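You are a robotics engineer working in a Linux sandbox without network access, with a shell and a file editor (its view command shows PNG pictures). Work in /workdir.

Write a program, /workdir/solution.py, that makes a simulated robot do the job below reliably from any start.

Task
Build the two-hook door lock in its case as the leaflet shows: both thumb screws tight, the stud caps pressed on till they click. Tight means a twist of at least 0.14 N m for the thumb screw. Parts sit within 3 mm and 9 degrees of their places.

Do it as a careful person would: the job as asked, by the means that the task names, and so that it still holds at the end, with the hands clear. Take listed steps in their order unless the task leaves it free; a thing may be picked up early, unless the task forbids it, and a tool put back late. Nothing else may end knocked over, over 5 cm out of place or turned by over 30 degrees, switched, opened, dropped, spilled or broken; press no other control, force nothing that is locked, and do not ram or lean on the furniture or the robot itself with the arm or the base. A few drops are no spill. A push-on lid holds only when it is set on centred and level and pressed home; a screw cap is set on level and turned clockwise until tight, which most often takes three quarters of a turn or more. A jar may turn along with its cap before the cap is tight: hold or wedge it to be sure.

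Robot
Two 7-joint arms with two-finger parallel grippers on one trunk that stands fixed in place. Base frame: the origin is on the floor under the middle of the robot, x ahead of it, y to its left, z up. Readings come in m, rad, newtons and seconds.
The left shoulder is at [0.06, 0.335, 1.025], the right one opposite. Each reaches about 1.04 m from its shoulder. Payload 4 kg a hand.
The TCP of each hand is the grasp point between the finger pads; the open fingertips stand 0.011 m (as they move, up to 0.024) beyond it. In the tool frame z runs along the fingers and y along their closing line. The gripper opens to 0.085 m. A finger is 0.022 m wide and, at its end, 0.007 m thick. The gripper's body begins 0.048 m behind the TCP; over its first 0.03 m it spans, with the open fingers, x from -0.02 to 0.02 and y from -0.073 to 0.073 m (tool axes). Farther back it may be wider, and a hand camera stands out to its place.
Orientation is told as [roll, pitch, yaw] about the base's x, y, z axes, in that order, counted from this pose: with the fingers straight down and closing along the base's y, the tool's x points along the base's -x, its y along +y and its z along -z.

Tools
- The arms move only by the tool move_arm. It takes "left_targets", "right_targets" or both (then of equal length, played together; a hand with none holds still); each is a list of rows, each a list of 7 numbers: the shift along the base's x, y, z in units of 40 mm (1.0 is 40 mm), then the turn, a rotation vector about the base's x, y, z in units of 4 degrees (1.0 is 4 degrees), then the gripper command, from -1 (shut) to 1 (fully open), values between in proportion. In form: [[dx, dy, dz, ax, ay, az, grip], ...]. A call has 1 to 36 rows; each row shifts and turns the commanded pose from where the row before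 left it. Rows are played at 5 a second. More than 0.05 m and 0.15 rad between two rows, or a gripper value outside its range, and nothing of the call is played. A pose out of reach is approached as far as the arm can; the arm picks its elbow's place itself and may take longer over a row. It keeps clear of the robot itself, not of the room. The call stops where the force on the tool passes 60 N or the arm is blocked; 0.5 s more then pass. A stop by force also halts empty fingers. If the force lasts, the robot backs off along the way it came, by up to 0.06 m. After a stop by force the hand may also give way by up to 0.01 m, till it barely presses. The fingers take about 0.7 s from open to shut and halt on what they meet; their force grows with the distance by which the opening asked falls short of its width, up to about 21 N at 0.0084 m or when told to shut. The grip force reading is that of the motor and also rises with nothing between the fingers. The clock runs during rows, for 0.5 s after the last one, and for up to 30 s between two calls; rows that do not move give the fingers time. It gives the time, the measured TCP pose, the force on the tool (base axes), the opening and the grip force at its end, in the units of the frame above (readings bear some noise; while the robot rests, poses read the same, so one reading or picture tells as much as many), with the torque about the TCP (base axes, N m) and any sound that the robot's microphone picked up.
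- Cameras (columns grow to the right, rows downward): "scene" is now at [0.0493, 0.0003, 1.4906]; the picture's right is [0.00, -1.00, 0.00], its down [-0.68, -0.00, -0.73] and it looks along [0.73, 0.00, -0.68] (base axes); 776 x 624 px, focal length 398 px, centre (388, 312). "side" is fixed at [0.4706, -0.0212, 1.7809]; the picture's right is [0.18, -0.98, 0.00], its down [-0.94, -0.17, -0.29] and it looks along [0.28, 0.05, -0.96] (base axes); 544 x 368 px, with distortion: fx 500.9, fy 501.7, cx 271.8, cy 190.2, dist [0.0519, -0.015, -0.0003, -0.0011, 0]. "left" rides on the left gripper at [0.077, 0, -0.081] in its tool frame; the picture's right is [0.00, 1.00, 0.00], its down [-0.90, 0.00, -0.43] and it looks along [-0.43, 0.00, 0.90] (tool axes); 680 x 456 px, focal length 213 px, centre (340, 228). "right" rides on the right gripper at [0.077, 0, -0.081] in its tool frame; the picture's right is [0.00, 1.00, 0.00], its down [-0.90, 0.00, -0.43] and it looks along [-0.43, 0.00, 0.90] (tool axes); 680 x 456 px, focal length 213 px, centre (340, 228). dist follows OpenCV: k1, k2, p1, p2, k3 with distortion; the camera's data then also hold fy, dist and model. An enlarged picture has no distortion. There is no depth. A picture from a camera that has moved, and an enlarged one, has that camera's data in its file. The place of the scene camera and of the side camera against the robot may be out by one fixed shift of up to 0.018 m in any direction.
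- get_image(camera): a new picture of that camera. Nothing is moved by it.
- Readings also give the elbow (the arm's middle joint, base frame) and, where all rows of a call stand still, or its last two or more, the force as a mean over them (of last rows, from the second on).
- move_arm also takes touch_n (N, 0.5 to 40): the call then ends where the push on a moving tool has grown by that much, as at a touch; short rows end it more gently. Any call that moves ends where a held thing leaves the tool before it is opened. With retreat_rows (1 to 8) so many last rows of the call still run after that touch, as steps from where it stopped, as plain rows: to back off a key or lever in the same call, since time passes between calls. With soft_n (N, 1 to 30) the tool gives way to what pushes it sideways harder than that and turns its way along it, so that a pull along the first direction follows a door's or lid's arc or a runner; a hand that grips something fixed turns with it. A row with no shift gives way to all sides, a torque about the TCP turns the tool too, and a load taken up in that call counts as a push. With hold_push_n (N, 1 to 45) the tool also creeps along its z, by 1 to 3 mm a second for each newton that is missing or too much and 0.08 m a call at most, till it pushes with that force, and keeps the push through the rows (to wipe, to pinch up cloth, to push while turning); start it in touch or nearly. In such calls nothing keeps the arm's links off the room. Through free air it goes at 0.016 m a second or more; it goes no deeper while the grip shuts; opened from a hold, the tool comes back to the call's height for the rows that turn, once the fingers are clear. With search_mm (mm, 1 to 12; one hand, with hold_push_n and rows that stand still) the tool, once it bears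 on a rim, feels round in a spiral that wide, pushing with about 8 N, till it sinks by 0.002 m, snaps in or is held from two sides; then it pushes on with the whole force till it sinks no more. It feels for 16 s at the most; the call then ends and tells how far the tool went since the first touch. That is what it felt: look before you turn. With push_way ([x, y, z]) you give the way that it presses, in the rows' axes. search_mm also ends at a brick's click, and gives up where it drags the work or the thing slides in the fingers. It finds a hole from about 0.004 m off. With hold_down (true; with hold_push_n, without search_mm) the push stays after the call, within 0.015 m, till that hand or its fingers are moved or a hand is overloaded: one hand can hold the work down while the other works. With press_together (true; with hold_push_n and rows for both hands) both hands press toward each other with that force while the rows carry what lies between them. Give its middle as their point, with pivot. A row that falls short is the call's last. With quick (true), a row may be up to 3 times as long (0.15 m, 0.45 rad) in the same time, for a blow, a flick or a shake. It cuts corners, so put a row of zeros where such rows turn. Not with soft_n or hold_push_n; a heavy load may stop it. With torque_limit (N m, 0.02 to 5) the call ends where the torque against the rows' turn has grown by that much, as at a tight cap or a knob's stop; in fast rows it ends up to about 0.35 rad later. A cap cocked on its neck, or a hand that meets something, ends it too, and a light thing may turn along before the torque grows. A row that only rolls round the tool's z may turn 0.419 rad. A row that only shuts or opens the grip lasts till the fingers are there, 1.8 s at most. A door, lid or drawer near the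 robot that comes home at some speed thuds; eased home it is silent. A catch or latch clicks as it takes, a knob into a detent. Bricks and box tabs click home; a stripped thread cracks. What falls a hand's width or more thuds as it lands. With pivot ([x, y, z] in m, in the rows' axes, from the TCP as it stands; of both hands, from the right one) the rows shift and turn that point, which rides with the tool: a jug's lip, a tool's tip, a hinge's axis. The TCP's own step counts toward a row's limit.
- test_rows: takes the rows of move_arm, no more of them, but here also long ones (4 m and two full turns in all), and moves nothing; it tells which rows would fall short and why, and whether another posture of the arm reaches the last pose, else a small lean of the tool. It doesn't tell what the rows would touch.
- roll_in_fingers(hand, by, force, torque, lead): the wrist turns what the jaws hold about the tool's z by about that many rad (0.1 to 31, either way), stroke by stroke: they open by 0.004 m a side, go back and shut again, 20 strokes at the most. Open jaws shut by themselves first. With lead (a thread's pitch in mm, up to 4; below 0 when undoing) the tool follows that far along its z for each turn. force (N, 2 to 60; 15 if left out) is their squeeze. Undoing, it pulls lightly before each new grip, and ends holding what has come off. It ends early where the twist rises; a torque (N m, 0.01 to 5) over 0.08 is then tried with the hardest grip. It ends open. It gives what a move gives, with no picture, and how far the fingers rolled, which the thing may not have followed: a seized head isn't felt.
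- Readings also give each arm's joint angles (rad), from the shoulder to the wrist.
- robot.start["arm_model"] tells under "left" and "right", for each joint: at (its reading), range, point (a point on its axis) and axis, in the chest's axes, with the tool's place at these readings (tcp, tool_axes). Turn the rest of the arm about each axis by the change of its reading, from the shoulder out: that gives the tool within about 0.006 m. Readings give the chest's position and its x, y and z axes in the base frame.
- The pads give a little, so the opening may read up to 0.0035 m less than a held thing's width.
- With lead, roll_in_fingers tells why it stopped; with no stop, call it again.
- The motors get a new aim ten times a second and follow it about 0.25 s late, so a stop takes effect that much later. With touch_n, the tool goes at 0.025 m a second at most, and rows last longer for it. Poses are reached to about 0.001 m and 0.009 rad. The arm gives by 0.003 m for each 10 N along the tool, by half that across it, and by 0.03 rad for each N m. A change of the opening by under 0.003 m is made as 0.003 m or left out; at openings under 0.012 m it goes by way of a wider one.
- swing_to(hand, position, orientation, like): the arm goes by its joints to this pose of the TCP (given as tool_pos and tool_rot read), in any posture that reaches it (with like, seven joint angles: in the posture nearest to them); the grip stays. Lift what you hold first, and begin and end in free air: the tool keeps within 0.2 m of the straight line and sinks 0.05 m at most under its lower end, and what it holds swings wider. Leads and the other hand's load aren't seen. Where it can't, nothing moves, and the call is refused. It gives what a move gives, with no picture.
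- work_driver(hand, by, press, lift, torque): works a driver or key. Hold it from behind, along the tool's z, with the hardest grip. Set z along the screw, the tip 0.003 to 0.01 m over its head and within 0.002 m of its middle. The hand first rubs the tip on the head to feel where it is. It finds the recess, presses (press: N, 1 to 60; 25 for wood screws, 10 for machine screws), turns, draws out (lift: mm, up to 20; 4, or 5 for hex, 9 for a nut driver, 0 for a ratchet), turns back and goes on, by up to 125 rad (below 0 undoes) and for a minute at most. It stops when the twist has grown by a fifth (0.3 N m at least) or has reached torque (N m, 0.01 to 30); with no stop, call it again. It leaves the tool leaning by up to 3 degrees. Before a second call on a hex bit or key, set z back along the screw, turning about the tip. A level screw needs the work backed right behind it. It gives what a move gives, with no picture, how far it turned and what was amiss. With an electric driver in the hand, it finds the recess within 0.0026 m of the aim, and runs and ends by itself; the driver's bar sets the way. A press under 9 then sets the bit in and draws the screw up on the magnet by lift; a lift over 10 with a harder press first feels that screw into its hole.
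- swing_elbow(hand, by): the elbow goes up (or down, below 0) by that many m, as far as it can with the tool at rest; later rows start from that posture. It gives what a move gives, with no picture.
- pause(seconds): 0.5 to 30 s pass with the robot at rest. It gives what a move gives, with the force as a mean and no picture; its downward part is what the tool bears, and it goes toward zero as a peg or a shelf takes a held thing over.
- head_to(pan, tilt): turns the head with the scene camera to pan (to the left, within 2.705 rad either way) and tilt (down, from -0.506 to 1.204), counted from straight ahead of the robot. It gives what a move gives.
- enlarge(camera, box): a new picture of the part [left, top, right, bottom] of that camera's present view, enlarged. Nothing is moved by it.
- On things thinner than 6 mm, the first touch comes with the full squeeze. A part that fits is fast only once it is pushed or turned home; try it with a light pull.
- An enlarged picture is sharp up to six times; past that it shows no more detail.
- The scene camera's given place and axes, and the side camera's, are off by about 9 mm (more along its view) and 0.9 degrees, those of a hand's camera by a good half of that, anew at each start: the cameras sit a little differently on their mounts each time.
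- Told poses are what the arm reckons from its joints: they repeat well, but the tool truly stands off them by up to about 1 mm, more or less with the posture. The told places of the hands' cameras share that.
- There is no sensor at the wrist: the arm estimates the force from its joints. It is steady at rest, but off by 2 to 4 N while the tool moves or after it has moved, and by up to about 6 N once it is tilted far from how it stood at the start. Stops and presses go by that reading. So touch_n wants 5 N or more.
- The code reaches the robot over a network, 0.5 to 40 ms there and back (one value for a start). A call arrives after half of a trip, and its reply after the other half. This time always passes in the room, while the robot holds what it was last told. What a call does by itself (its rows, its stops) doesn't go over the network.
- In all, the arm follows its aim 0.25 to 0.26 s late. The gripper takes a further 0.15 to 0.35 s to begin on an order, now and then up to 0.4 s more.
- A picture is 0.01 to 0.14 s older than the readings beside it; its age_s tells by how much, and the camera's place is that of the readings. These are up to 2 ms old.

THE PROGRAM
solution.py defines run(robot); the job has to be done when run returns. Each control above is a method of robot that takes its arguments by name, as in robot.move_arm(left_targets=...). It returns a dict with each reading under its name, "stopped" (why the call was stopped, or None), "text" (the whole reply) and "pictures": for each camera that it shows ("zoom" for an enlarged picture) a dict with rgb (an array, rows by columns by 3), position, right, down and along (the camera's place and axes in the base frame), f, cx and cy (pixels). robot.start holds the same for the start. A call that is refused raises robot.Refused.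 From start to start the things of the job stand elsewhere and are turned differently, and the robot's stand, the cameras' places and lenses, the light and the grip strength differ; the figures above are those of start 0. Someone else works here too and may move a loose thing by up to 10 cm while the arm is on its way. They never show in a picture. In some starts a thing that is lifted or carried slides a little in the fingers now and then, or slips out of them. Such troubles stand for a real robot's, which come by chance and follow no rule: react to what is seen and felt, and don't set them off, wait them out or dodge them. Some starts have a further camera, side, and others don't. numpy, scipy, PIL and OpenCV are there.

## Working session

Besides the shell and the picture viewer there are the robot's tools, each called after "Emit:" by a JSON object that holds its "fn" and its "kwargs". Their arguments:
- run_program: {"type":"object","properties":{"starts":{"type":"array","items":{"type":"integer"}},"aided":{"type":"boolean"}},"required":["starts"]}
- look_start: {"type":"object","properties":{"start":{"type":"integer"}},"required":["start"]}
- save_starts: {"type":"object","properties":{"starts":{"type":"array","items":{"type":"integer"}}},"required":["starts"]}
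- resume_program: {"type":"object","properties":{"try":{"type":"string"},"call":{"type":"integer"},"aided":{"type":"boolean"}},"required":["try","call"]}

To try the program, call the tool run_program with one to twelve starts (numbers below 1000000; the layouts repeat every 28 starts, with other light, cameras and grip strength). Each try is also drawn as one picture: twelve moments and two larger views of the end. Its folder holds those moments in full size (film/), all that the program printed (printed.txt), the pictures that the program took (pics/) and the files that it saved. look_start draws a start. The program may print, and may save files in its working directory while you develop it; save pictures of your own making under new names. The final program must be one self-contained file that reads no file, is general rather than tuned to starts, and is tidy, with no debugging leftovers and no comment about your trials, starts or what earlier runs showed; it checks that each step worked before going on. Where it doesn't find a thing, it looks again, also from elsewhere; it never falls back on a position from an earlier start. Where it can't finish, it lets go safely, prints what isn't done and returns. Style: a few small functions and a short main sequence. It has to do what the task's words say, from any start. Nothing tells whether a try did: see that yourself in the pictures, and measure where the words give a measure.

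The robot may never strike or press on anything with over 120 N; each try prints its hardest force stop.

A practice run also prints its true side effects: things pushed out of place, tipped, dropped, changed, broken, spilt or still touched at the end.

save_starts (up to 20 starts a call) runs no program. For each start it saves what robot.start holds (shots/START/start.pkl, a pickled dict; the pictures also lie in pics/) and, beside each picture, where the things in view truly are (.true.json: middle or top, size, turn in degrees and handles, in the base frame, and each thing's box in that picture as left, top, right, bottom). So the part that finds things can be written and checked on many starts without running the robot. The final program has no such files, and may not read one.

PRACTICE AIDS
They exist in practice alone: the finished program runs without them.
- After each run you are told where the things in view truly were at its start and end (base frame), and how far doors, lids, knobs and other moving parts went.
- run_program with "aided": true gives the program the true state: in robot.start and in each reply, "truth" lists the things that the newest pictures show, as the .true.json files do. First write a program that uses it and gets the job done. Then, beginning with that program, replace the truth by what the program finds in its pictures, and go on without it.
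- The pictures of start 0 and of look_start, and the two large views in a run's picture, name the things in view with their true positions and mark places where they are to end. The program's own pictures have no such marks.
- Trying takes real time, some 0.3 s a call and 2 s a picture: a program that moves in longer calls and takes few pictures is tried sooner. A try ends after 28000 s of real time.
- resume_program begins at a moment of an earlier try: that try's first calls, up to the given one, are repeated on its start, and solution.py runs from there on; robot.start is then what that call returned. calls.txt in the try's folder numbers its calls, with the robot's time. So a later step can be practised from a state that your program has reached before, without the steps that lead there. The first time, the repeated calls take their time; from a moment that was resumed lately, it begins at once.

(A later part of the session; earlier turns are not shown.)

```bash
cd /workdir; cat src/40_hand.py src/50_plan.py
```

```text
# ---------------------------------------------------------------- the hands

DOWN = np.diag([-1.0, 1.0, -1.0])
STILL = np.zeros(6)
PICTURE = np.array([680, 456])
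ROW_UNITS = np.array([40, 40, 40, 4, 4, 4])
UPPER_ARM, FOREARM, WRIST, REACH = 421.0, 314.4, 309.5, 727.0
HOVER, APPROACH, RELEASE = 55.0, 7.0, 4.0


class Trouble(Exception):
    """A step that did not work out."""


def tool_pose(x, y, z, yaw, pitch=0.0, roll=0.0):
    """The tool at a place, tipped from straight down about its own level axes and then yawed."""
    return pose((x, y, z), rot=turn((0, 0, yaw)) @ turn((roll, pitch, 0)) @ DOWN)


def raised(T, by):
    return pose((0, 0, by)) @ T


def tip_height(tool, opening):
    """How high over the table the pads' lowest corner is."""
    x, y, z, height = tool[2]
    return height + z * fingertip(opening) - abs(x) * PAD_WIDTH / 2 - abs(y) * (opening / 2 + PAD_THICKNESS) - TABLE


class Hand:
    """One arm with its gripper and camera."""

    def __init__(self, robot, side, sign):
        self.robot, self.side, self.sign = robot, side, sign
        self.shoulder = 1000 * np.array(robot.start["chest position"]) + (60, 335 * sign, 0)
        self.home = tool_pose(500, 450 * sign, 1000, 180)
        self.asked, self.level, self.load, self.heard = FULLY_OPEN, 0.0, None, ""
        self.read(robot.start)

    def read(self, reply):
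        rot = Rotation.from_euler("xyz", reply[self.side + "_tool_rot"]).as_matrix() @ DOWN
        self.tool = raised(pose(1000 * np.array(reply[self.side + "_tool_pos"]), rot=rot), self.level)
        self.opening, self.joints = 1000 * reply[self.side + "_opening"], np.degrees(reply[self.side + "_joint angles"])
        self.heard += str(reply.get("heard", ""))

    def call(self, control, **arguments):
        """Calls one of the robot's controls and takes in this hand's readings."""
        try:
            reply = getattr(self.robot, control)(**arguments)
        except self.robot.Refused as refusal:
            raise Trouble(f"{control} was refused: {refusal}") from refusal
        self.read(reply)
        if "left the tool" in (reply["stopped"] or ""):
            load, self.load, reply["stopped"] = self.load, None, None
            if load:
                raise Trouble(f"the {load.thing.kind.name} slipped out of the fingers")
        return reply

    def relevel(self, by):
        """Corrects the heights that the arm tells."""
        self.level, self.tool = self.level + by, raised(self.tool, by)

    def stance(self, T):
        """The arguments of tool_pose for T, with the yaw in the span that this wrist can turn through."""
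        lean = unit(T[:2, 2]) * arccos(-T[2, 2])
        tipping = np.array([lean[1], -lean[0], 0])
        yaw, outward = bearing(-(turn(-tipping) @ T[:3, 0])), bearing(T[:3, 3] - self.shoulder)
        roll, pitch, _ = turn((0, 0, -yaw)) @ tipping
        return np.r_[T[:3, 3], outward + self.sign * (self.sign * (yaw - outward) % 360), pitch, roll]

    def wrist_turn(self, T):
        return self.stance(T)[3] - bearing(T[:3, 3] - self.shoulder)

    def swing(self, place, wrist_turn):
        """Goes by its joints to a place, upright, where rows would drag the elbow out.

        With a load only the wrist turns; without, the elbow also comes back on top."""
        outward = bearing(place - self.shoulder)
        joints = np.array([-self.sign * outward, 45, 0, 70, 0, 65, 180 - self.sign * wrist_turn])
        if self.load:
            joints = np.r_[self.joints[:6], self.joints[6] - self.sign * (wrist_turn - self.wrist_turn(self.tool))]
        reply = self.call("swing_to", hand=self.side, position=((place - (0, 0, self.level)) / 1000).tolist(),
                          orientation=[0, 0, float(np.radians(outward + wrist_turn))],
                          like=np.radians(joints.clip(-174, 174)).tolist())
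        if reply["stopped"]:
            raise Trouble(f"the {self.side} arm was stopped")

    def strain(self, tools):
        """A cost for working at each of many poses, which is infinite where the arm can't."""
        along = tools[..., :3, 2]
        wrist = tools[..., :3, 3] - WRIST * along - self.shoulder
        span, outward = norm(wrist[..., :2], axis=-1), unit(wrist * (1, 1, 0))
        stretch = np.maximum(norm(wrist, axis=-1), np.hypot(span, wrist[..., 2] + HOVER))
        elbow = arccos((FOREARM ** 2 + stretch ** 2 - UPPER_ARM ** 2) / (2 * FOREARM * stretch))
        slope = (np.arctan2(wrist[..., 2] + HOVER, span) - np.radians(elbow))[..., None]
        forearm, under = np.cos(slope) * outward + np.sin(slope) * Z, np.sin(slope) * outward - np.cos(slope) * Z
        bend = np.sum(forearm * along, -1)
        twist = arccos(-np.sum(unit(forearm - bend[..., None] * along) * tools[..., :3, 0], -1))
        across = 335 - self.sign * np.stack([wrist[..., 1] + self.shoulder[1], tools[..., 1, 3]])
        tilt = arccos(-along[..., 2])
        cost = (np.maximum(stretch - 705, 0) / 12 + np.maximum(35 - twist, 0) / 8 + tilt / 20 + (tilt / 42) ** 2 +
                np.maximum(across.max(0) - 435, 0) / 60 + np.maximum(-across[0] - 130, 0) / 40)
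        possible = ((stretch < REACH) & (span > 330) & (bend > -0.36) & (bend < 0.97) & (np.sum(under * along, -1) > -0.1) &
                    (twist > 20) & (across.max(0) < 575) & (tilt < 62))
        return np.where(possible, cost, np.inf)

    def within_reach(self, T):
        wrist = apply(T, (0, 0, -WRIST)) - self.shoulder
        beyond = norm(wrist[:2]) - np.sqrt((REACH + 2) ** 2 - wrist[2] ** 2)
        return pose((*(-max(beyond, 0) * unit(wrist[:2])), 0)) @ T

    def steps(self, *goals, stride=38.0):
        """Short nudges that take the tool by way of the goals."""
        steps, here, start = [], self.tool, self.stance(self.tool)
        for end in map(self.stance, goals):
            count = int(np.ceil(max(norm((end - start)[:3]) / stride, norm((end - start)[3:]) / 7.5) - 0.01))
            for stance in np.linspace(start, end, count + 1)[1:]:
                there = self.within_reach(tool_pose(*stance))
                pieces = int(norm(offset(there, here)[:3]) / 48) + 1
                steps += [offset(there, here) / pieces] * pieces
                here, start = there, end
        return steps

    def play(self, steps, **options):
        """Plays nudges of the tool as rows, and tells whether they were stopped."""
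        rows = [[*map(float, step / ROW_UNITS), 2 * self.asked / FULLY_OPEN - 1] for step in steps]
        return any(self.call("move_arm", **{self.side + "_targets": rows[k:k + 36]}, **options)["stopped"]
                   for k in range(0, len(rows), 36))

    def move(self, *goals, stride=38.0):
        """Goes through free air by way of the goals and comes to rest."""
        for route in (goals, goals[-1:], goals[-1:]):
            if self.play(self.steps(*route, stride=stride) + [STILL] * 2):
                raise Trouble(f"the {self.side} arm was stopped")
            if np.all(np.abs(offset(self.tool, self.within_reach(goals[-1]))) < 4):
                return
        raise Trouble(f"the {self.side} hand did not get to where it was sent")

    def feel(self, down, stride=2.0):
        """Goes slowly down by up to some way, and tells whether something was touched."""
        count = int(abs(down) / stride) + 1
        return self.play([np.r_[-Z * down / count, 0, 0, 0]] * count, touch_n=6.0)

    def press(self, force):
        self.play([STILL] * 5, hold_push_n=force, push_way=[0, 0, -1])

    def trim(self, goal, within):
        """Settles on a goal nearby. The arm ignores very short steps, so it makes those as a step out and one back."""
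        least = np.array([2, 2, 2, 1.3, 1.3, 1.3])
        for _ in range(5):
            miss = offset(goal, self.tool)
            wrong = np.abs(miss) > within
            if not wrong.any():
                return
            change = wrong * (miss - 0.4 * np.clip(miss, -0.7, 0.7))
            out = np.where(np.abs(change) < least, -np.sign(change) * least, 0)
            if self.play([out, change - out, STILL, STILL]):
                raise Trouble(f"the {self.side} hand was stopped")

    def open_to(self, opening):
        self.asked = float(np.clip(opening, 0, FULLY_OPEN))
        self.play([STILL] * 3)

    def let_go(self):
        """Opens a grip a little and lifts off the work."""
        self.load = None
        if not self.asked:
            self.open_to(self.opening + RELEASE + 0.5)
        clear = self.tool @ pose((0, 0, -20))
        self.move(clear, raised(clear, 25), stride=12)

    def picture(self, box=None):
        if box is None:
            return self.robot.get_image(camera=self.side)["pictures"][self.side]
        return self.robot.enlarge(camera=self.side, box=[int(v) for v in box])["pictures"]["zoom"]

    def gauge_camera(self):
        """Finds how the camera sits on the hand from where it shows the open fingers."""
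        self.move(tool_pose(650, 300 * self.sign, 920, 270 * self.sign))
        whole = self.picture()
        self.f, self.tint = whole["f"], tint_of(whole["rgb"])
        close = [self.picture(box) for box in ((140, 240, 310, 354), (370, 240, 540, 354), (255, 342, 425, 456))]
        told = pose(1000 * np.array(whole["position"]), rot=np.array([whole["right"], whole["down"], whole["along"]]).T)
        self.mount, here = inv(self.tool) @ told, np.eye(4)
        for pictures, shift in (([whole], 5.0), ([whole] + close, 1.5), (close, 1.0)):
            views = [View(p["rgb"].astype(np.float32), p["f"], (p["cx"] - 0.5, p["cy"] - 0.5), self.mount, here, KNUCKLES)
                     for p in pictures]
            found = fit(OPEN_FINGERS, here, freedom(here, [shift] * 3, [0.7] * 3), views)
            self.mount = inv(found.pose) @ self.mount
        if found.support < 0.35:
            raise Trouble(f"the {self.side} camera does not show its fingers")

    def view(self, boxes):
        """A view put together from rows of enlarged pictures."""
        pictures = [[self.picture(box) for box in row] for row in boxes]
        rgb = np.vstack([np.hstack([balanced(p["rgb"], self.tint) for p in row]) for row in pictures])
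        first = pictures[0][0]
        return View(rgb, first["f"], (first["cx"] - 0.5, first["cy"] - 0.5), self.tool @ self.mount, self.tool,
                    gripper_boxes(self.opening)[:7])

    def overlook(self):
        return self.view([[(u, v, u + 255, v + 171) for u in (85, 340)] for v in (0, 171)])

    def look(self, points, margin=8.0):
        """An enlarged view of the points, with a margin round them."""
        local = apply(inv(self.tool @ self.mount), points)
        depth = np.maximum(local[:, 2:], 20)
        pixels, rim = self.f * local[:, :2] / depth + PICTURE / 2, self.f * margin / depth
        low, high = np.clip([(pixels - rim).min(0), (pixels + rim).max(0)], 0, PICTURE)
        size = PICTURE * np.clip(((high - low) / PICTURE).max(), 0.2, 1)
        corner = np.clip((low + high - size) / 2, 0, PICTURE - size)
        return self.view([[np.round(np.r_[corner, corner + size])]])
# ---------------------------------------------------------------- choosing a hand, a grip and a way

NOTHING = np.zeros((0, 3))
DETOUR = 8.0
PLAIN = ("plunger", "detent", "guide", "lever")


@dataclass
class Hold:
    """A way to grip a part: the tool's pose in the part's frame with the fingers as deep as they need go."""
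    grip: Grip
    tool: np.ndarray
    patch: np.ndarray
    cost: float

    def backed(self, by):
        return self.tool @ pose((0, 0, -by))

    def looseness(self, back):
        """A cost for how little of the pads, and how far from the grip's middle, bears on the part."""
        x, _, z = apply(inv(self.backed(back)), self.patch).T
        bite = np.minimum(PAD_WIDTH / 2 - np.abs(x), fingertip(self.grip.width) - z)
        if bite.max() < 1.7:
            return np.inf
        return 10 / min(bite.max(), 7) + norm(self.patch[bite > 0, :2].mean(0) - self.grip.centre) / 6

    def clearance(self, T, points, spare, margin):
        """How far the tool must back off, with the part at T, to be clear of the table and the points."""
        tool, width = T @ self.tool, self.grip.width
        if tool[2, 2] > -0.45:
            return 99.0
        boxes = gripper_boxes(width, width + spare)
        lowest = np.where(tool[2, :3] > 0, boxes[:, 0], boxes[:, 1]) @ tool[2, :3] + tool[2, 3] - TABLE
        sunk = max(0.6 - lowest[:6].min(), 6 - lowest[6:].min()) / -tool[2, 2]
        crowded = overreach(tool, boxes, points, margin) + min(1.0, 0.1 * np.ptp(self.grip.heights))
        return np.clip(max(sunk, crowded), 0, 99)


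def overreach(tool, boxes, points, margin):
    """How far the tool must back off along its axis for its boxes, widened by a margin, to be clear of the points."""
    x, y, z = apply(inv(tool), points).T
    near = (np.abs(x) < 110) & (np.abs(y) < 80) & (z < 30)
    x, y, z = x[near], np.abs(y[near]), z[near]
    inside = [z[(x > low[0] - margin) & (x < high[0] + margin) & (y > low[1] - margin) & (y < high[1] + margin)] - high[2]
              for low, high in boxes if high[1] > 0]
    return -np.concatenate(inside + [[99.0]]).min()


def corner_grips(kind):
    """Grips on opposite corners of a plain small part, for where its faces can't be got at."""
    outline = kind.shape.solids[0].rings[1, :, :2]
    for across in range(0, 180, 15) if kind.name in PLAIN else ():
        frame = turn((0, 0, across))[:2, :2]
        ends = outline[[np.argmin(outline @ frame[:, 0]), np.argmax(outline @ frame[:, 0])]]
        width, skew = np.abs((ends[1] - ends[0]) @ frame)
        if across % 90 and skew < min(14, 0.45 * width):
            yield Grip(width, across, (-1, 1), (0, kind.shape.high[2] - skew / 3), 8 - skew / 2, ends.mean(0), 12)


@cache
def holds_of(kind):
    holds = []
    for grip in (*kind.grips, *corner_grips(kind)):
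        bearings = range(0, 360, ROUND) if grip.across is None else (grip.across, grip.across + 180)
        (u0, u1), (z0, z1) = grip.span, grip.heights
        for across, shift, tilt in itertools.product(bearings, set(grip.shift * np.linspace(-1, 1, 5)), range(-180, 180, 10)):
            frame = pose((*grip.centre, 0), across - 90)
            patch = apply(frame, np.mgrid[u0:u1 + 0.1, :1, z0:z1 + 0.1:0.5].reshape(3, -1).T)
            pinch = tool_pose(0, 0, (z0 + min(z1, z0 + 14)) / 2, 0, tilt)
            hold = Hold(grip, frame @ pinch @ pose((shift, 0, 8 - fingertip(grip.width))), patch, grip.cost + abs(shift) / 30)
            if any((rest @ hold.tool)[2, 2] < -0.45 for rest in kind.rests):
                own = overreach(hold.tool, gripper_boxes(grip.width + 1.5, grip.width + APPROACH), kind.shape.skin, 0)
                hold.tool = hold.backed(max(0, own + 1))
                holds += [hold] * bool(hold.looseness(0) < np.inf)
    return holds


@dataclass
class Plan:
    """A hand, its hold, its tool's pose in the part's frame, and which of the goals the part is to go to."""
    hand: Hand
    hold: Hold
    tool: np.ndarray
    goal: int
    cost: float


def around(points, T, radius=230):
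    return points[norm(points[:, :2] - T[:2, 3], axis=1) < radius]


def best_plan(hands, thing, goals, extra, points):
    """The cheapest way to take a thing to one of the goals, each with an extra cost, or None."""
    start, goals = thing.pose, np.array(goals)
    holds = [hold for hold in holds_of(thing.kind) if (start @ hold.tool)[2, 2] < -0.45]
    tools = np.array([hold.tool for hold in holds]).reshape(-1, 4, 4)
    bounds = np.array([hand.strain(start @ tools) + hand.strain(goals[:, None] @ tools) for hand in hands])
    bounds += np.array([hold.cost for hold in holds]) + np.reshape(extra, (-1, 1))
    near_start, near_goal = around(points, start), cache(lambda g: around(points, goals[g]))
    at_start = cache(lambda h: holds[h].clearance(start, near_start, APPROACH, 1.5))
    at_goal = cache(lambda g, h: holds[h].clearance(goals[g], near_goal(g), RELEASE, 0.5))
    start_cost = cache(lambda h: holds[h].looseness(at_start(h)))
    best, limit = None, np.inf
    for k, g, h in zip(*np.unravel_index(np.argsort(bounds, None)[:6000], bounds.shape)):
        if not bounds[k, g, h] + 1.4 < limit:
            break
        if bounds[k, g, h] + start_cost(h) < limit:
            back = max(at_start(h), at_goal(g, h) - thing.kind.drop * (goals[g, 2, 3] > TABLE + 1))
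            cost = bounds[k, g, h] + holds[h].looseness(back)
            if cost < limit:
                best, limit = Plan(hands[k], holds[h], holds[h].backed(back), g, cost), cost
    return best


def hold_costs(hands, kind, places, points):
    """Half the cost of each hand and hold, for each of many places where a part lies the same way up."""
    holds, near = holds_of(kind), around(points, places[0])
    own = np.array([hold.cost + hold.looseness(hold.clearance(places[0], near, RELEASE, 0.5)) for hold in holds]) / 2
    usable = np.isfinite(own)
    tools = places[:, None] @ np.array([hold.tool for hold in holds])[usable]
    costs = np.full((len(places), len(hands), len(holds)), np.inf, np.float32)
    costs[:, :, usable] = own[usable] + np.stack([hand.strain(tools) for hand in hands], 1)
    return costs


def clear_spots(table, kind, rest, clouds, most=2000):
    """The roomiest places on the table where a part may be set down among the clouds of points, and a cost for each."""
    step = 20 if kind.shape.radius > 60 else 30
    spots = np.array([pose((x, y, TABLE), yaw) for yaw in range(0, 360, 30)
                      for x in range(520, 790, step) for y in range(-440, 441, step)]) @ rest
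    sample = kind.shape.skin[::len(kind.shape.skin) // 150 + 1]
    room = table.room(clouds, sample @ spots[:, :3, :3].transpose(0, 2, 1) + spots[:, None, :3, 3]).min(1)
    if room.max() <= 14:
        raise Trouble(f"there is no room for the {kind.name}")
    best = np.argsort(np.random.default_rng(0).uniform(0, 15, len(room)) - np.minimum(room, 45))
    best = best[room[best] > 14][:most]
    return spots[best], np.maximum(45 - room[best], 0) / 5


def stopovers(hands, table, thing, clouds, goal, lock):
    """The best places to set a thing down on its way to a goal in the lock, and what each leaves to be paid.

    A part that has fallen over is stood upright first, which may take several stops."""
    kind, groups = thing.kind, []

    def costs_at(places):
        palms = np.einsum("sij,hj->shi", places, [hold.tool @ (0, 0, -90, 1) for hold in holds_of(kind)])
        cramped = (palms[..., 2] < TABLE + 75) & (table.room([*clouds, table.backdrop], palms, edge=False) < 65)
        return hold_costs(hands, kind, places, NOTHING) + np.float32(8) * cramped[:, None]

    for rest in kind.rests[:1 if thing.upright else None]:
        places, crowding = clear_spots(table, kind, rest, clouds, 2000 if thing.upright else 500)
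        leaving, lying = costs_at(places), np.full(len(places), 0 if rest is kind.rests[0] else np.inf)
        for lean in [rest] if thing.upright else kind.leans(rest):
            spots = places @ inv(rest) @ lean
            groups.append((spots, crowding, lying, leaving, leaving if lean is rest else costs_at(spots)))
    spots, crowding, lying, leaving, arriving = map(np.concatenate, zip(*groups))
    onward = (leaving + hold_costs(hands, kind, goal[None], lock)).min((1, 2)) + crowding + lying
    for _ in range(3):
        by_hold = (arriving + onward[:, None, None]).min(0)
        onward = np.minimum(onward, (leaving + by_hold).min((1, 2)) + crowding + DETOUR)
    onward += norm(spots[:, :2, 3] - thing.pose[:2, 3], axis=1) / 200
    whole = (arriving + hold_costs(hands, kind, thing.pose[None], np.concatenate(clouds))).min((1, 2)) + onward
    best = np.argsort(whole)[:200]
    return spots[best], onward[best]


SITE = np.array([(x, y, 0) for x in np.linspace(-126, 126, 43) for y in np.linspace(-32, 36, 12)] +
                [(x, y, 0) for x in np.linspace(-66, 80, 25) for y in np.linspace(-53, -32, 5)])


def in_the_way(thing, site):
    """How far a thing is from where the lock will take up room with the case at a site."""
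    return cdist(thing.skin[::len(thing.skin) // 60 + 1, :2], apply(site, SITE)[:, :2]).min()


def site_costs(hands, table, case, things):
    """Sites for the case, its present one first, with a cost for the reach and the clearing that each would take."""
    sites = np.array([case.pose] + [pose((x, y, TABLE), side * 90 + yaw) for side in BOTH for yaw in range(-30, 31, 10)
                                    for x in range(550, 720, 10) for y in range(-150, 151, 10)])
    points = SITE @ sites[:, :3, :3].transpose(0, 2, 1) + sites[:, None, :3, 3]
    room = table.room([thing.skin for thing in things if not thing.kind.grips], points).min(1)
    sites, points, room = (values[room > 8] for values in (sites, points, room))
    costs = np.maximum(25 - room, 0) / 6 + np.maximum(70 - table.room([], points).min(1), 0) / 15
    costs += np.array([5.0 * (not np.allclose(site, case.pose)) for site in sites])
    for thing in things:
        if thing.kind.grips and thing is not case:
            gap = table.room([thing.skin], points, edge=False).min(1)
            costs += np.where(gap < 12, 20 if thing.kind.name == "screw" else 12, np.maximum(35 - gap, 0) / 8)
    for name, *seat in LEAFLET:
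        seats = sites[:, :3, :3] @ seat + sites[:, :3, 3]
        spans = np.array([norm(seats[:, :2] - hand.shoulder[:2], axis=1) for hand in hands])
        costs += np.maximum(spans.min(0) - 690, 0) / (1 if name == "screw" else 6)
        for thing in (thing for thing in things if thing.kind.name == name):
            far = [max(norm(thing.middle[:2] - hand.shoulder[:2]) - 710, 0) / 25 for hand in hands]
            direct = (np.maximum(spans - 680, 0) / 10 + np.array(far)[:, None]).min(0)
            costs += np.minimum(direct, min(far) + 8) / thing.kind.count
    return sites, costs
```

```bash
cd /workdir; cat src/60_bench.py src/70_job.py
```

```text
# ---------------------------------------------------------------- looking at things and moving them

OUTLOOKS = ((660, 110, 370), (620, 40, 300), (690, 190, 440))
TURNING_LANE = (580.0, 660.0)
# The likely shifts and turns of a held part in the tool's axes: gripped firmly, after a slide, after a long one.
SLIDES = (((0.7, 0.3, 0.2), (0.3, 0.3, 1)), ((3, 0.3, 3), (0.5, 6, 2)), ((6, 0.3, 6), (0.5, 15, 4)))


@dataclass
class Load:
    """A held thing, its pose in the tool's frame, and the width at which it is gripped."""
    thing: Thing
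    held: np.ndarray
    width: float


def missing(things):
    return [kind for kind in KINDS.values() for _ in range(kind.count - sum(thing.kind is kind for thing in things))]


def other_rests(thing):
    """All the ways in which a thing might lie on the table where it is."""
    kind, middle = thing.kind, thing.middle
    return [pose((*middle[:2], TABLE), yaw) @ pose(apply(rest, kind.shape.middle) * (-1, -1, 0)) @ rest
            for rest in kind.rests for yaw in kind.yaws(rest, 20)]


def credit(shape, found, view):
    """The evidence for a fit. Where it turns up a hole or mark (a shape's last solid), the view has to show that."""
    mark = shape.solids[-1]
    if not mark.hole or found.pose[2, 2] * (1 if mark.rim == UPPER else -1) < 0.9:
        return found.evidence
    rim = apply(found.pose, mark.rings[mark.rim])
    inside, outside = (np.median(view.colours(view.project(rim + by * (rim - rim.mean(0)))[None]), 1) for by in (-0.5, 0.3))
    return found.evidence * (1.6 if norm(inside - outside) > 0.2 * norm(inside + outside) else 0.5)


def locate_in_hand(hand, doubt=0.08):
    """Finds how a held thing sits in the fingers; a slide is believed where it suits the picture better by doubt."""
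    load = hand.load
    if abs(hand.opening - load.width) > 3:
        hand.load = Load(load.thing, load.held, hand.opening) if hand.opening > 2 else None
        raise Trouble(f"the {load.thing.kind.name} slipped in the fingers")
    shape, guess = load.thing.kind.shape, hand.tool @ load.held
    view, pinch = hand.look(apply(guess, shape.corners)), hand.tool @ pose((0, 0, fingertip(load.width) - 5))
    fits = [fit(shape, guess, freedom(guess, shifts, turns, pinch), [view]) for shifts, turns in SLIDES]
    load.held = inv(hand.tool) @ fits[np.argmax([found.support - k * doubt for k, found in enumerate(fits)])].pose


class Bench:
    """The two hands, the table, the things on it that are known, and the site of the lock."""

    def __init__(self, robot):
        self.hands = [Hand(robot, "left", 1), Hand(robot, "right", -1)]
        self.things, self.table, self.site, self.surveys = [], None, None, 0

    @property
    def lock(self):
        return [thing for thing in self.things if thing.seat is not None]

    @property
    def loose(self):
        return [thing for thing in self.things if thing.seat is None]

    def whole_lock(self):
        """The lock as far as it is built, as one thing."""
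        kind = Kind("lock", 1, "grey", 360)
        kind.shape = Assembly([(thing.kind.shape, inv(self.site) @ thing.pose) for thing in self.lock])
        return Thing(kind, self.site)

    def note_lock_at(self, place, yaw):
        site = pose((*place[:2], TABLE), yaw)
        for thing in self.lock:
            thing.pose = site @ inv(self.site) @ thing.pose
        self.site = site

    def obstacles(self, but=None):
        return np.concatenate([thing.skin for thing in self.things if thing is not but] + [self.table.backdrop])

    def neighbours(self, thing):
        return [other.body for other in self.things if other is not thing and
                norm(other.middle - thing.middle) < other.kind.shape.radius + thing.kind.shape.radius + 20]

    def taken(self, but=None):
        """Clouds of points on the other things and on the lock's site."""
        site = [] if self.site is None else [apply(self.site, SITE)]
        return [thing.skin for thing in self.things if thing is not but] + site

    def use(self, hand):
        """Gets the other hand out of the way."""
        for other in self.hands:
            if other is not hand and norm(offset(other.tool, other.home)[:3]) > 20:
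                self.travel(other, other.home)
        return hand

    def travel(self, hand, goal):
        """Takes a hand and its load over everything to a goal, turning well off the leaflet."""
        change = hand.stance(goal) - hand.stance(hand.tool)
        if norm(change[:2]) < 8 and norm(change[3:]) < 5:
            return hand.move(raised(goal, max(0, -change[2])), goal)
        load = [apply(hand.load.held, hand.load.thing.kind.shape.corners)] if hand.load else []
        corners = np.concatenate([*load, *(list(itertools.product(*box.T)) for box in gripper_boxes(hand.opening))])
        ceiling = 12 + max([TABLE + 45] + [thing.corners[:, 2].max() for thing in self.things])

        def over(T, near=0.0, far=np.inf, spare=0.0):
            lift = max(0, ceiling + spare - apply(T, corners)[:, 2].min())
            return pose((np.clip(T[0, 3], near, far) - T[0, 3], 0, lift)) @ T

        near, far = TURNING_LANE
        if abs(hand.wrist_turn(goal) - hand.wrist_turn(hand.tool)) > 40:
            upright = over(tool_pose(*hand.stance(hand.tool)[:4]), near, far, 0 if hand.load else 40)
            hand.move(over(hand.tool), over(hand.tool, far=far), upright)
            hand.swing(hand.tool[:3, 3], hand.wrist_turn(goal))
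        hand.move(over(hand.tool), over(hand.tool, far=far), over(goal, far=far), over(goal), goal)

    def scan_table(self):
        """Views of the whole table, from other places each time."""
        x, *sides = OUTLOOKS[self.surveys % len(OUTLOOKS)]
        self.surveys, scans, tool = self.surveys + 1, [], tool_pose(0, 0, 0, 180, 15)
        for hand in self.hands:
            self.use(hand).asked = FULLY_OPEN
            hand.relevel(-hand.level)
            for y in sides:
                self.travel(hand, pose((x, y * hand.sign, TABLE + 360) - apply(tool, hand.mount[:3, 3])) @ tool)
                scans.append(Scan(hand.overlook()))
        return scans

    def survey(self, afresh=False):
        """Looks over the table till every thing is found, and takes a close look at those that have moved."""
        for k in range(len(OUTLOOKS)):
            scans, lock = self.scan_table(), self.lock
            if afresh and not k:
                self.things = lock
            whole = [self.whole_lock()] if lock else []
            known = [thing for thing in whole + self.loose if still_there(thing, scans, self.things)]
            wanted = [thing.kind for thing in whole if thing not in known] + missing(lock + known)
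            found = find_things(scans, wanted, known) if wanted else []
            self.things = lock + [thing for thing in known + found if thing.kind.name in KINDS]
            for thing in found:
                if thing.kind.name == "lock":
                    self.note_lock_at(thing.pose[:, 3], bearing(thing.pose[:, 0]))
            self.table = Table(scans, self.things)
            for thing in found:
                if thing.fallen and thing.kind.grips:
                    self.locate(self.approach(thing, [thing.pose], [0], self.hands, 45).hand, thing)
            if len(found) == len(wanted):
                return

    def locate(self, hand, thing):
        """Finds a thing again from close by, however it lies if it may have fallen. If it is not there it is forgotten."""
        shape, racked, others = thing.kind.shape, thing.kind.name in RACKED, self.neighbours(thing)
        view = hand.look(thing.corners, 20 if thing.fallen else 12)

        def near(guess):
            turns = (2 * racked, 2 * racked, 1.5 if shape.radius > 60 and not thing.fallen else 5)
            spread = freedom(guess, (2.5, 2.5, 3 if racked else 0.3), turns, pose(apply(guess, shape.middle)))
            return fit(shape, guess, spread, [view], others)

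        yaws = range(0, 180, 15) if thing.kind.name == "cylinder" else (0,)
        found = best_fit(near(thing.pose @ pose(yaw=yaw)) for yaw in yaws)
        if thing.fallen or found.support < 0.5:
            rival = max(map(near, other_rests(thing)), key=lambda rival: credit(shape, rival, view))
            found = rival if credit(shape, rival, view) > 1.1 * max(credit(shape, found, view), 0) else found
        if found.support < 0.4:
            self.things.remove(thing)
            raise Trouble(f"the {thing.kind.name} is not where it was")
        off_rack = racked and found.pose[2, 3] < TABLE + 3.5
        thing.pose = pose((*found.pose[:2, 3], TABLE), bearing(found.pose[:, 0])) if off_rack else found.pose

    def locate_lock(self, hand, seat, others=()):
        """Finds the lock again, and the hand's height over it, as they are at a seat."""
        lock, focus = self.whole_lock(), seat[:3, 3]
        view = hand.look(lock.corners, 5)
        for wide, least in ((1, 0.42), (3, 0.3)):
            found = fit(*lock.body, freedom(lock.pose, (2 * wide, 2 * wide, 1), (0.3, 0.3, wide)), [view], others)
            if found.support > least:
                there, yaw = apply(found.pose, focus), bearing(found.pose[:, 0])
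                hand.relevel(TABLE + focus[2] - there[2])
                return self.note_lock_at(there - turn((0, 0, yaw)) @ focus, yaw)
        raise Trouble("the lock is not where it was")

    def approach(self, thing, goals, extra, hands, height):
        """Plans how to take a thing to one of the goals, and brings the open fingers to a height over their grasp."""
        plan = best_plan(hands, thing, goals, extra, self.obstacles(thing))
        if plan is None:
            raise Trouble(f"no hand can take the {thing.kind.name} there")
        self.use(plan.hand).asked = min(FULLY_OPEN, plan.hold.grip.width + APPROACH)
        self.travel(plan.hand, raised(thing.pose @ plan.tool, height))
        return plan

    def reach_down(self, hand, grasp):
        """Lowers the open fingers to a grasp, and tells whether they got there.

        Where the table is near and within their reach they touch it first, which gives the true height."""
        hand.trim(raised(grasp, 10), (0.6, 0.6, 2, 0.6, 0.6, 0.8))
        gap = tip_height(grasp, hand.opening)
        if gap > 14 or overreach(raised(grasp, -gap), gripper_boxes(hand.opening), self.obstacles(), 0.5) > -2:
            return not hand.feel(hand.tool[2, 3] - grasp[2, 3], stride=3) or hand.tool[2, 3] < grasp[2, 3] + 1.5
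        touched = hand.feel(tip_height(hand.tool, hand.opening) + 6)
        error = tip_height(hand.tool, hand.opening)
        if not touched or error > 2.5:
            return False
        hand.relevel(-error)
        return not hand.play([np.r_[Z * max(gap, 1), 0, 0, 0], STILL])

    def grip(self, thing, plan):
        """Grips a thing from just over it and lifts it. A hold that fails is liked less from then on."""
        hand, grasp, width = plan.hand, thing.pose @ plan.tool, plan.hold.grip.width
        reached = self.reach_down(hand, grasp)
        self.things.remove(thing)
        if reached:
            hand.open_to(0)
        if abs(hand.opening - width) > 2.5:
            plan.hold.cost += 3
            raise Trouble(f"the fingers did not close on the {thing.kind.name}")
        hand.load = Load(thing, pose((inv(hand.tool) @ grasp)[:3, 3] * (1, 0, 1)) @ inv(plan.tool), width)
        hand.move(raised(hand.tool, 36), stride=12)

    def pick(self, thing, goals, extra):
        """Looks at a thing from close by and takes it up so that it can go to one of the goals."""
        hand, up = self.approach(thing, goals, extra, self.hands, 45).hand, thing.pose[2, :3]
        self.locate(hand, thing)
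        if up @ thing.pose[2, :3] < 0.9:
            raise Trouble(f"the {thing.kind.name} lies another way up")
        plan = self.approach(thing, goals, extra, [hand], 10)
        self.grip(thing, plan)
        return plan

    def set_down(self, hand, spot):
        """Sets a held thing down on the table."""
        load = hand.load
        self.travel(hand, raised(spot, 45) @ inv(load.held))
        locate_in_hand(hand)
        goal = spot @ inv(load.held)
        goal = raised(goal, max(0, -tip_height(goal, load.width)))
        hand.move(raised(goal, 12), stride=15)
        hand.feel(17)
        load.thing.pose = load.thing.kind.settled(pose((*(hand.tool - goal)[:2, 3], 0)) @ spot)
        if hand.tool[2, 3] > goal[2, 3] + 4:
            self.table.top[self.table.cells(load.thing.skin)] = False
            raise Trouble(f"something is in the way of the {load.thing.kind.name}")
        self.things.append(load.thing)
        hand.let_go()

    def shift(self, thing, spots, extra):
        """Takes a thing to one of some spots on the table."""
        plan = self.pick(thing, spots, extra)
        self.set_down(plan.hand, spots[plan.goal])

    def stopovers(self, thing, goal):
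        lock = np.concatenate([other.skin for other in self.lock] + [self.table.backdrop])
        return stopovers(self.hands, self.table, thing, self.taken(thing), goal, lock)

    def free_hands(self):
        """Sets down what a hand still holds, to be found anew, and lifts the hands off the work."""
        for hand in self.hands:
            if hand.load:
                kind, grasp = hand.load.thing.kind, inv(hand.load.held)
                groups = [clear_spots(self.table, kind, rest, self.taken()) for rest in kind.rests]
                spots, costs = map(np.concatenate, zip(*groups))
                costs += hand.strain(spots @ grasp) + norm(spots[:, :2, 3] - hand.tool[:2, 3], axis=1) / 100
                if not np.isfinite(costs).any():
                    raise Trouble(f"there is no room for the {kind.name}")
                self.set_down(hand, spots[costs.argmin()])
                self.things.pop()
            elif hand.tool[2, 3] < TABLE + 100:
                hand.let_go()
# ---------------------------------------------------------------- the job

TRIES = 10
TIGHT_NM, LAST_TWIST_NM = 0.15, 0.25
# Where a part is aimed at each try, off its seat along the tool's x and y.
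AIMS = ((0, 0, 0), (0, 0, 0), (1, 0, 0), (-1, 0, 0), (0, 1, 0), (0, -1, 0))


def get_ready(bench):
    """Brings the arms into their working posture and gauges their cameras."""
    for hand in bench.hands:
        hand.swing(hand.home[:3, 3], hand.wrist_turn(hand.home))
    for hand in bench.hands:
        bench.use(hand).gauge_camera()


def named(things, name):
    found = [thing for thing in things if thing.kind.name == name]
    if not found:
        raise Trouble(f"the {name} was not found")
    return found


def set_up_case(bench):
    """Puts the case where both hands reach it well, after clearing that place."""
    case, = named(bench.things, "case")
    sites, costs = site_costs(bench.hands, bench.table, case, bench.things)
    bench.site = sites[costs.argmin()]
    for thing in bench.loose:
        if thing is not case and thing.kind.grips and in_the_way(thing, bench.site) < 10:
            seat = next(pose(seat) for name, *seat in LEAFLET if name == thing.kind.name)
            bench.shift(thing, *bench.stopovers(thing, bench.site @ seat))
    if not np.allclose(bench.site, case.pose):
        bench.shift(case, [bench.site], [0])
    bench.site, case.seat = case.pose, np.eye(4)


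def place_of(bench, kind, seat):
    """Where a seat is now, going by the part that it mates with."""
    mate, = named(bench.lock, MATES.get(kind.name, "case"))
    place = pose(mate.pose[:3, 3], bearing(mate.pose[:, 0])) @ inv(mate.seat) @ seat
    return raised(place, TABLE + seat[2, 3] - place[2, 3])


def fetch(bench, kind, goals):
    """Takes up a part for one of the goals, first standing it up or moving it where that makes for a better way."""
    def direct_cost(thing):
        plan = thing.upright and best_plan(bench.hands, thing, goals, [0] * len(goals), bench.obstacles(thing))
        return plan.cost if plan else np.inf

    thing = min(named(bench.loose, kind.name), key=direct_cost)
    for _ in range(4):
        direct = direct_cost(thing)
        if direct < 12:
            break
        spots, extra = bench.stopovers(thing, goals[0])
        detour = best_plan(bench.hands, thing, spots, extra, bench.obstacles(thing))
        if detour is None or detour.cost + DETOUR / 2 > direct:
            break
        bench.shift(thing, spots, extra)
    return thing, bench.pick(thing, goals, [0] * len(goals))


def press_home(hand, goal, short):
    """Presses on a held part that has met something, and tells whether it is at most short of its seat.

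    A cap has to click."""
    if hand.load.thing.kind.name != "cap":
        if hand.tool[2, 3] > goal[2, 3] + 0.7:
            hand.press(12)
        return hand.tool[2, 3] < goal[2, 3] + short
    for force in (32, 42):
        if "snap" not in hand.heard and hand.tool[2, 3] < goal[2, 3] + 6:
            hand.press(force)
    return "snap" in hand.heard


def insert(bench, hand, seat):
    """Lowers a held part into its seat and lets go of it."""
    load, kind = hand.load, hand.load.thing.kind
    for k, aim in enumerate(AIMS):
        bench.travel(hand, raised(place_of(bench, kind, seat), kind.entry + 25) @ inv(load.held))
        locate_in_hand(hand, 0.02 if k == 1 else 0.08)
        bench.locate_lock(hand, seat, [(kind.shape, hand.tool @ load.held)])
        goal = place_of(bench, kind, seat) @ inv(load.held) @ pose(aim)
        hand.move(raised(goal, kind.entry + 4), stride=12)
        hand.trim(raised(goal, kind.entry + 4), (0.3, 0.3, 2, 0.4, 0.4, 0.2 if kind.shape.radius > 60 else 0.6))
        hand.heard = ""
        hand.feel(kind.entry + 8)
        if press_home(hand, goal, min(4 + k, 6)):
            return hand.let_go()
        hand.move(raised(hand.tool, kind.entry + 12), stride=12)
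    raise Trouble(f"the {kind.name} does not go in")


def inspect(bench, hand, thing, seat, depth=1.0):
    """Looks at a part in the lock, and gives its fit as it is and its pose if it is level and at its seat's height."""
    thing.pose = place_of(bench, thing.kind, seat)
    bench.locate_lock(hand, seat, [thing.body] * (thing.seat is None))
    thing.pose = place_of(bench, thing.kind, seat)
    view, others = hand.look(thing.corners), bench.neighbours(thing)
    free = fit(*thing.body, freedom(thing.pose, (1, 1, depth), (1, 1, 2)), [view], others)
    return free, fit(*thing.body, freedom(thing.pose, (1, 1, 0), (0, 0, 2)), [view], others).pose


def fit_part(bench, name, *seat):
    """Puts a part into its seat and sees that it sits there."""
    kind = KINDS[name]
    seats = [pose(seat, yaw) for yaw in range(0, 360, kind.period)]
    thing, plan = fetch(bench, kind, [place_of(bench, kind, seat) for seat in seats])
    hand, seat = plan.hand, seats[plan.goal]
    for again, least in ((False, 0.4), (True, 0.2), (True, 0.2)):
        if again:
            bench.travel(hand, raised(thing.pose @ plan.tool, 10))
            bench.grip(thing, plan)
        insert(bench, hand, seat)
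        bench.things.append(thing)
        found, level = inspect(bench, hand, thing, seat)
        miss = offset(found.pose, thing.pose)
        if found.support > least and norm(miss[:2]) < 2.5 and abs(miss[2]) < 2.2 and norm(miss[3:]) < 6:
            thing.pose, thing.seat = level, seat
            return
        if found.support > 0.4:
            thing.pose = found.pose
    raise Trouble(f"the {name} does not sit right")


def turn_till_tight(hand):
    """Rolls a gripped screw in till it is tight, gives it a last hard twist, and tells whether it then stays tight."""
    def resists(by, torque):
        reply = hand.call("roll_in_fingers", hand=hand.side, by=by, torque=torque, lead=1.0)
        return "torque asked for" in (reply["stopped"] or "")

    for _ in range(6):
        if resists(31, TIGHT_NM):
            resists(1, LAST_TWIST_NM)
            if resists(1, TIGHT_NM):
                return True
    return False


def tighten(bench, screw):
    """Grips a screw's head from straight above, turns it tight and sees that it has gone home."""
    head = screw.kind.grips[0]
    grasps = np.array([tool_pose(0, 0, head.heights[0] + 4 + fingertip(head.width), yaw) for yaw in range(0, 360, ROUND)])
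    costs = np.array([hand.strain(screw.pose @ grasps) for hand in bench.hands])
    k, g = np.unravel_index(costs.argmin(), costs.shape)
    hand, grasp = bench.use(bench.hands[k]), grasps[g]
    hand.asked = head.width + APPROACH
    bench.travel(hand, raised(screw.pose @ grasp, 45))
    bench.locate_lock(hand, screw.seat)
    goal = screw.pose @ grasp
    hand.move(raised(goal, 10), stride=12)
    if not bench.reach_down(hand, goal):
        raise Trouble("the fingers met something over the screw")
    hand.open_to(0)
    hand.press(6)
    tight = turn_till_tight(hand)
    hand.let_go()
    screw.seat = raised(screw.seat, TIGHT_SCREW_HEIGHT - screw.seat[2, 3])
    found, _ = inspect(bench, hand, screw, screw.seat, depth=2.0)
    short = found.pose[2, 3] - screw.pose[2, 3]
    if not tight or short > 2:
        screw.pose = raised(screw.pose, max(0, short))
        raise Trouble("the screw is not tight")


def tighten_screws(bench):
    for screw in named(bench.lock, "screw")[::-1]:
        tighten(bench, screw)


def withdraw(bench):
    bench.free_hands()
    bench.use(None)


def persist(bench, step, *arguments):
    """Does a step, with a new look at the table after each failure, and tells whether it got done.

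    At every fourth try it no longer trusts what it took the loose things for."""
    for attempt in range(TRIES):
        try:
            if attempt and bench.table:
                bench.free_hands()
                bench.survey(afresh=attempt % 4 == 0)
            step(bench, *arguments)
            return True
        except Trouble as trouble:
            print(f"Trouble: {trouble}.")
    return False


def run(robot):
    bench = Bench(robot)
    steps = [("ready the hands", get_ready), ("find the parts", Bench.survey), ("set the case ready", set_up_case),
             *((f"fit the {part[0]}", fit_part, *part) for part in INSIDE), ("tighten the screws", tighten_screws),
             *((f"fit the {part[0]}", fit_part, *part) for part in OUTSIDE)]
    while steps and persist(bench, *steps[0][1:]):
        steps.pop(0)
    persist(bench, withdraw)
    print("Not done: " + ", ".join(step[0] for step in steps) + "." if steps else "The lock is built.")
```

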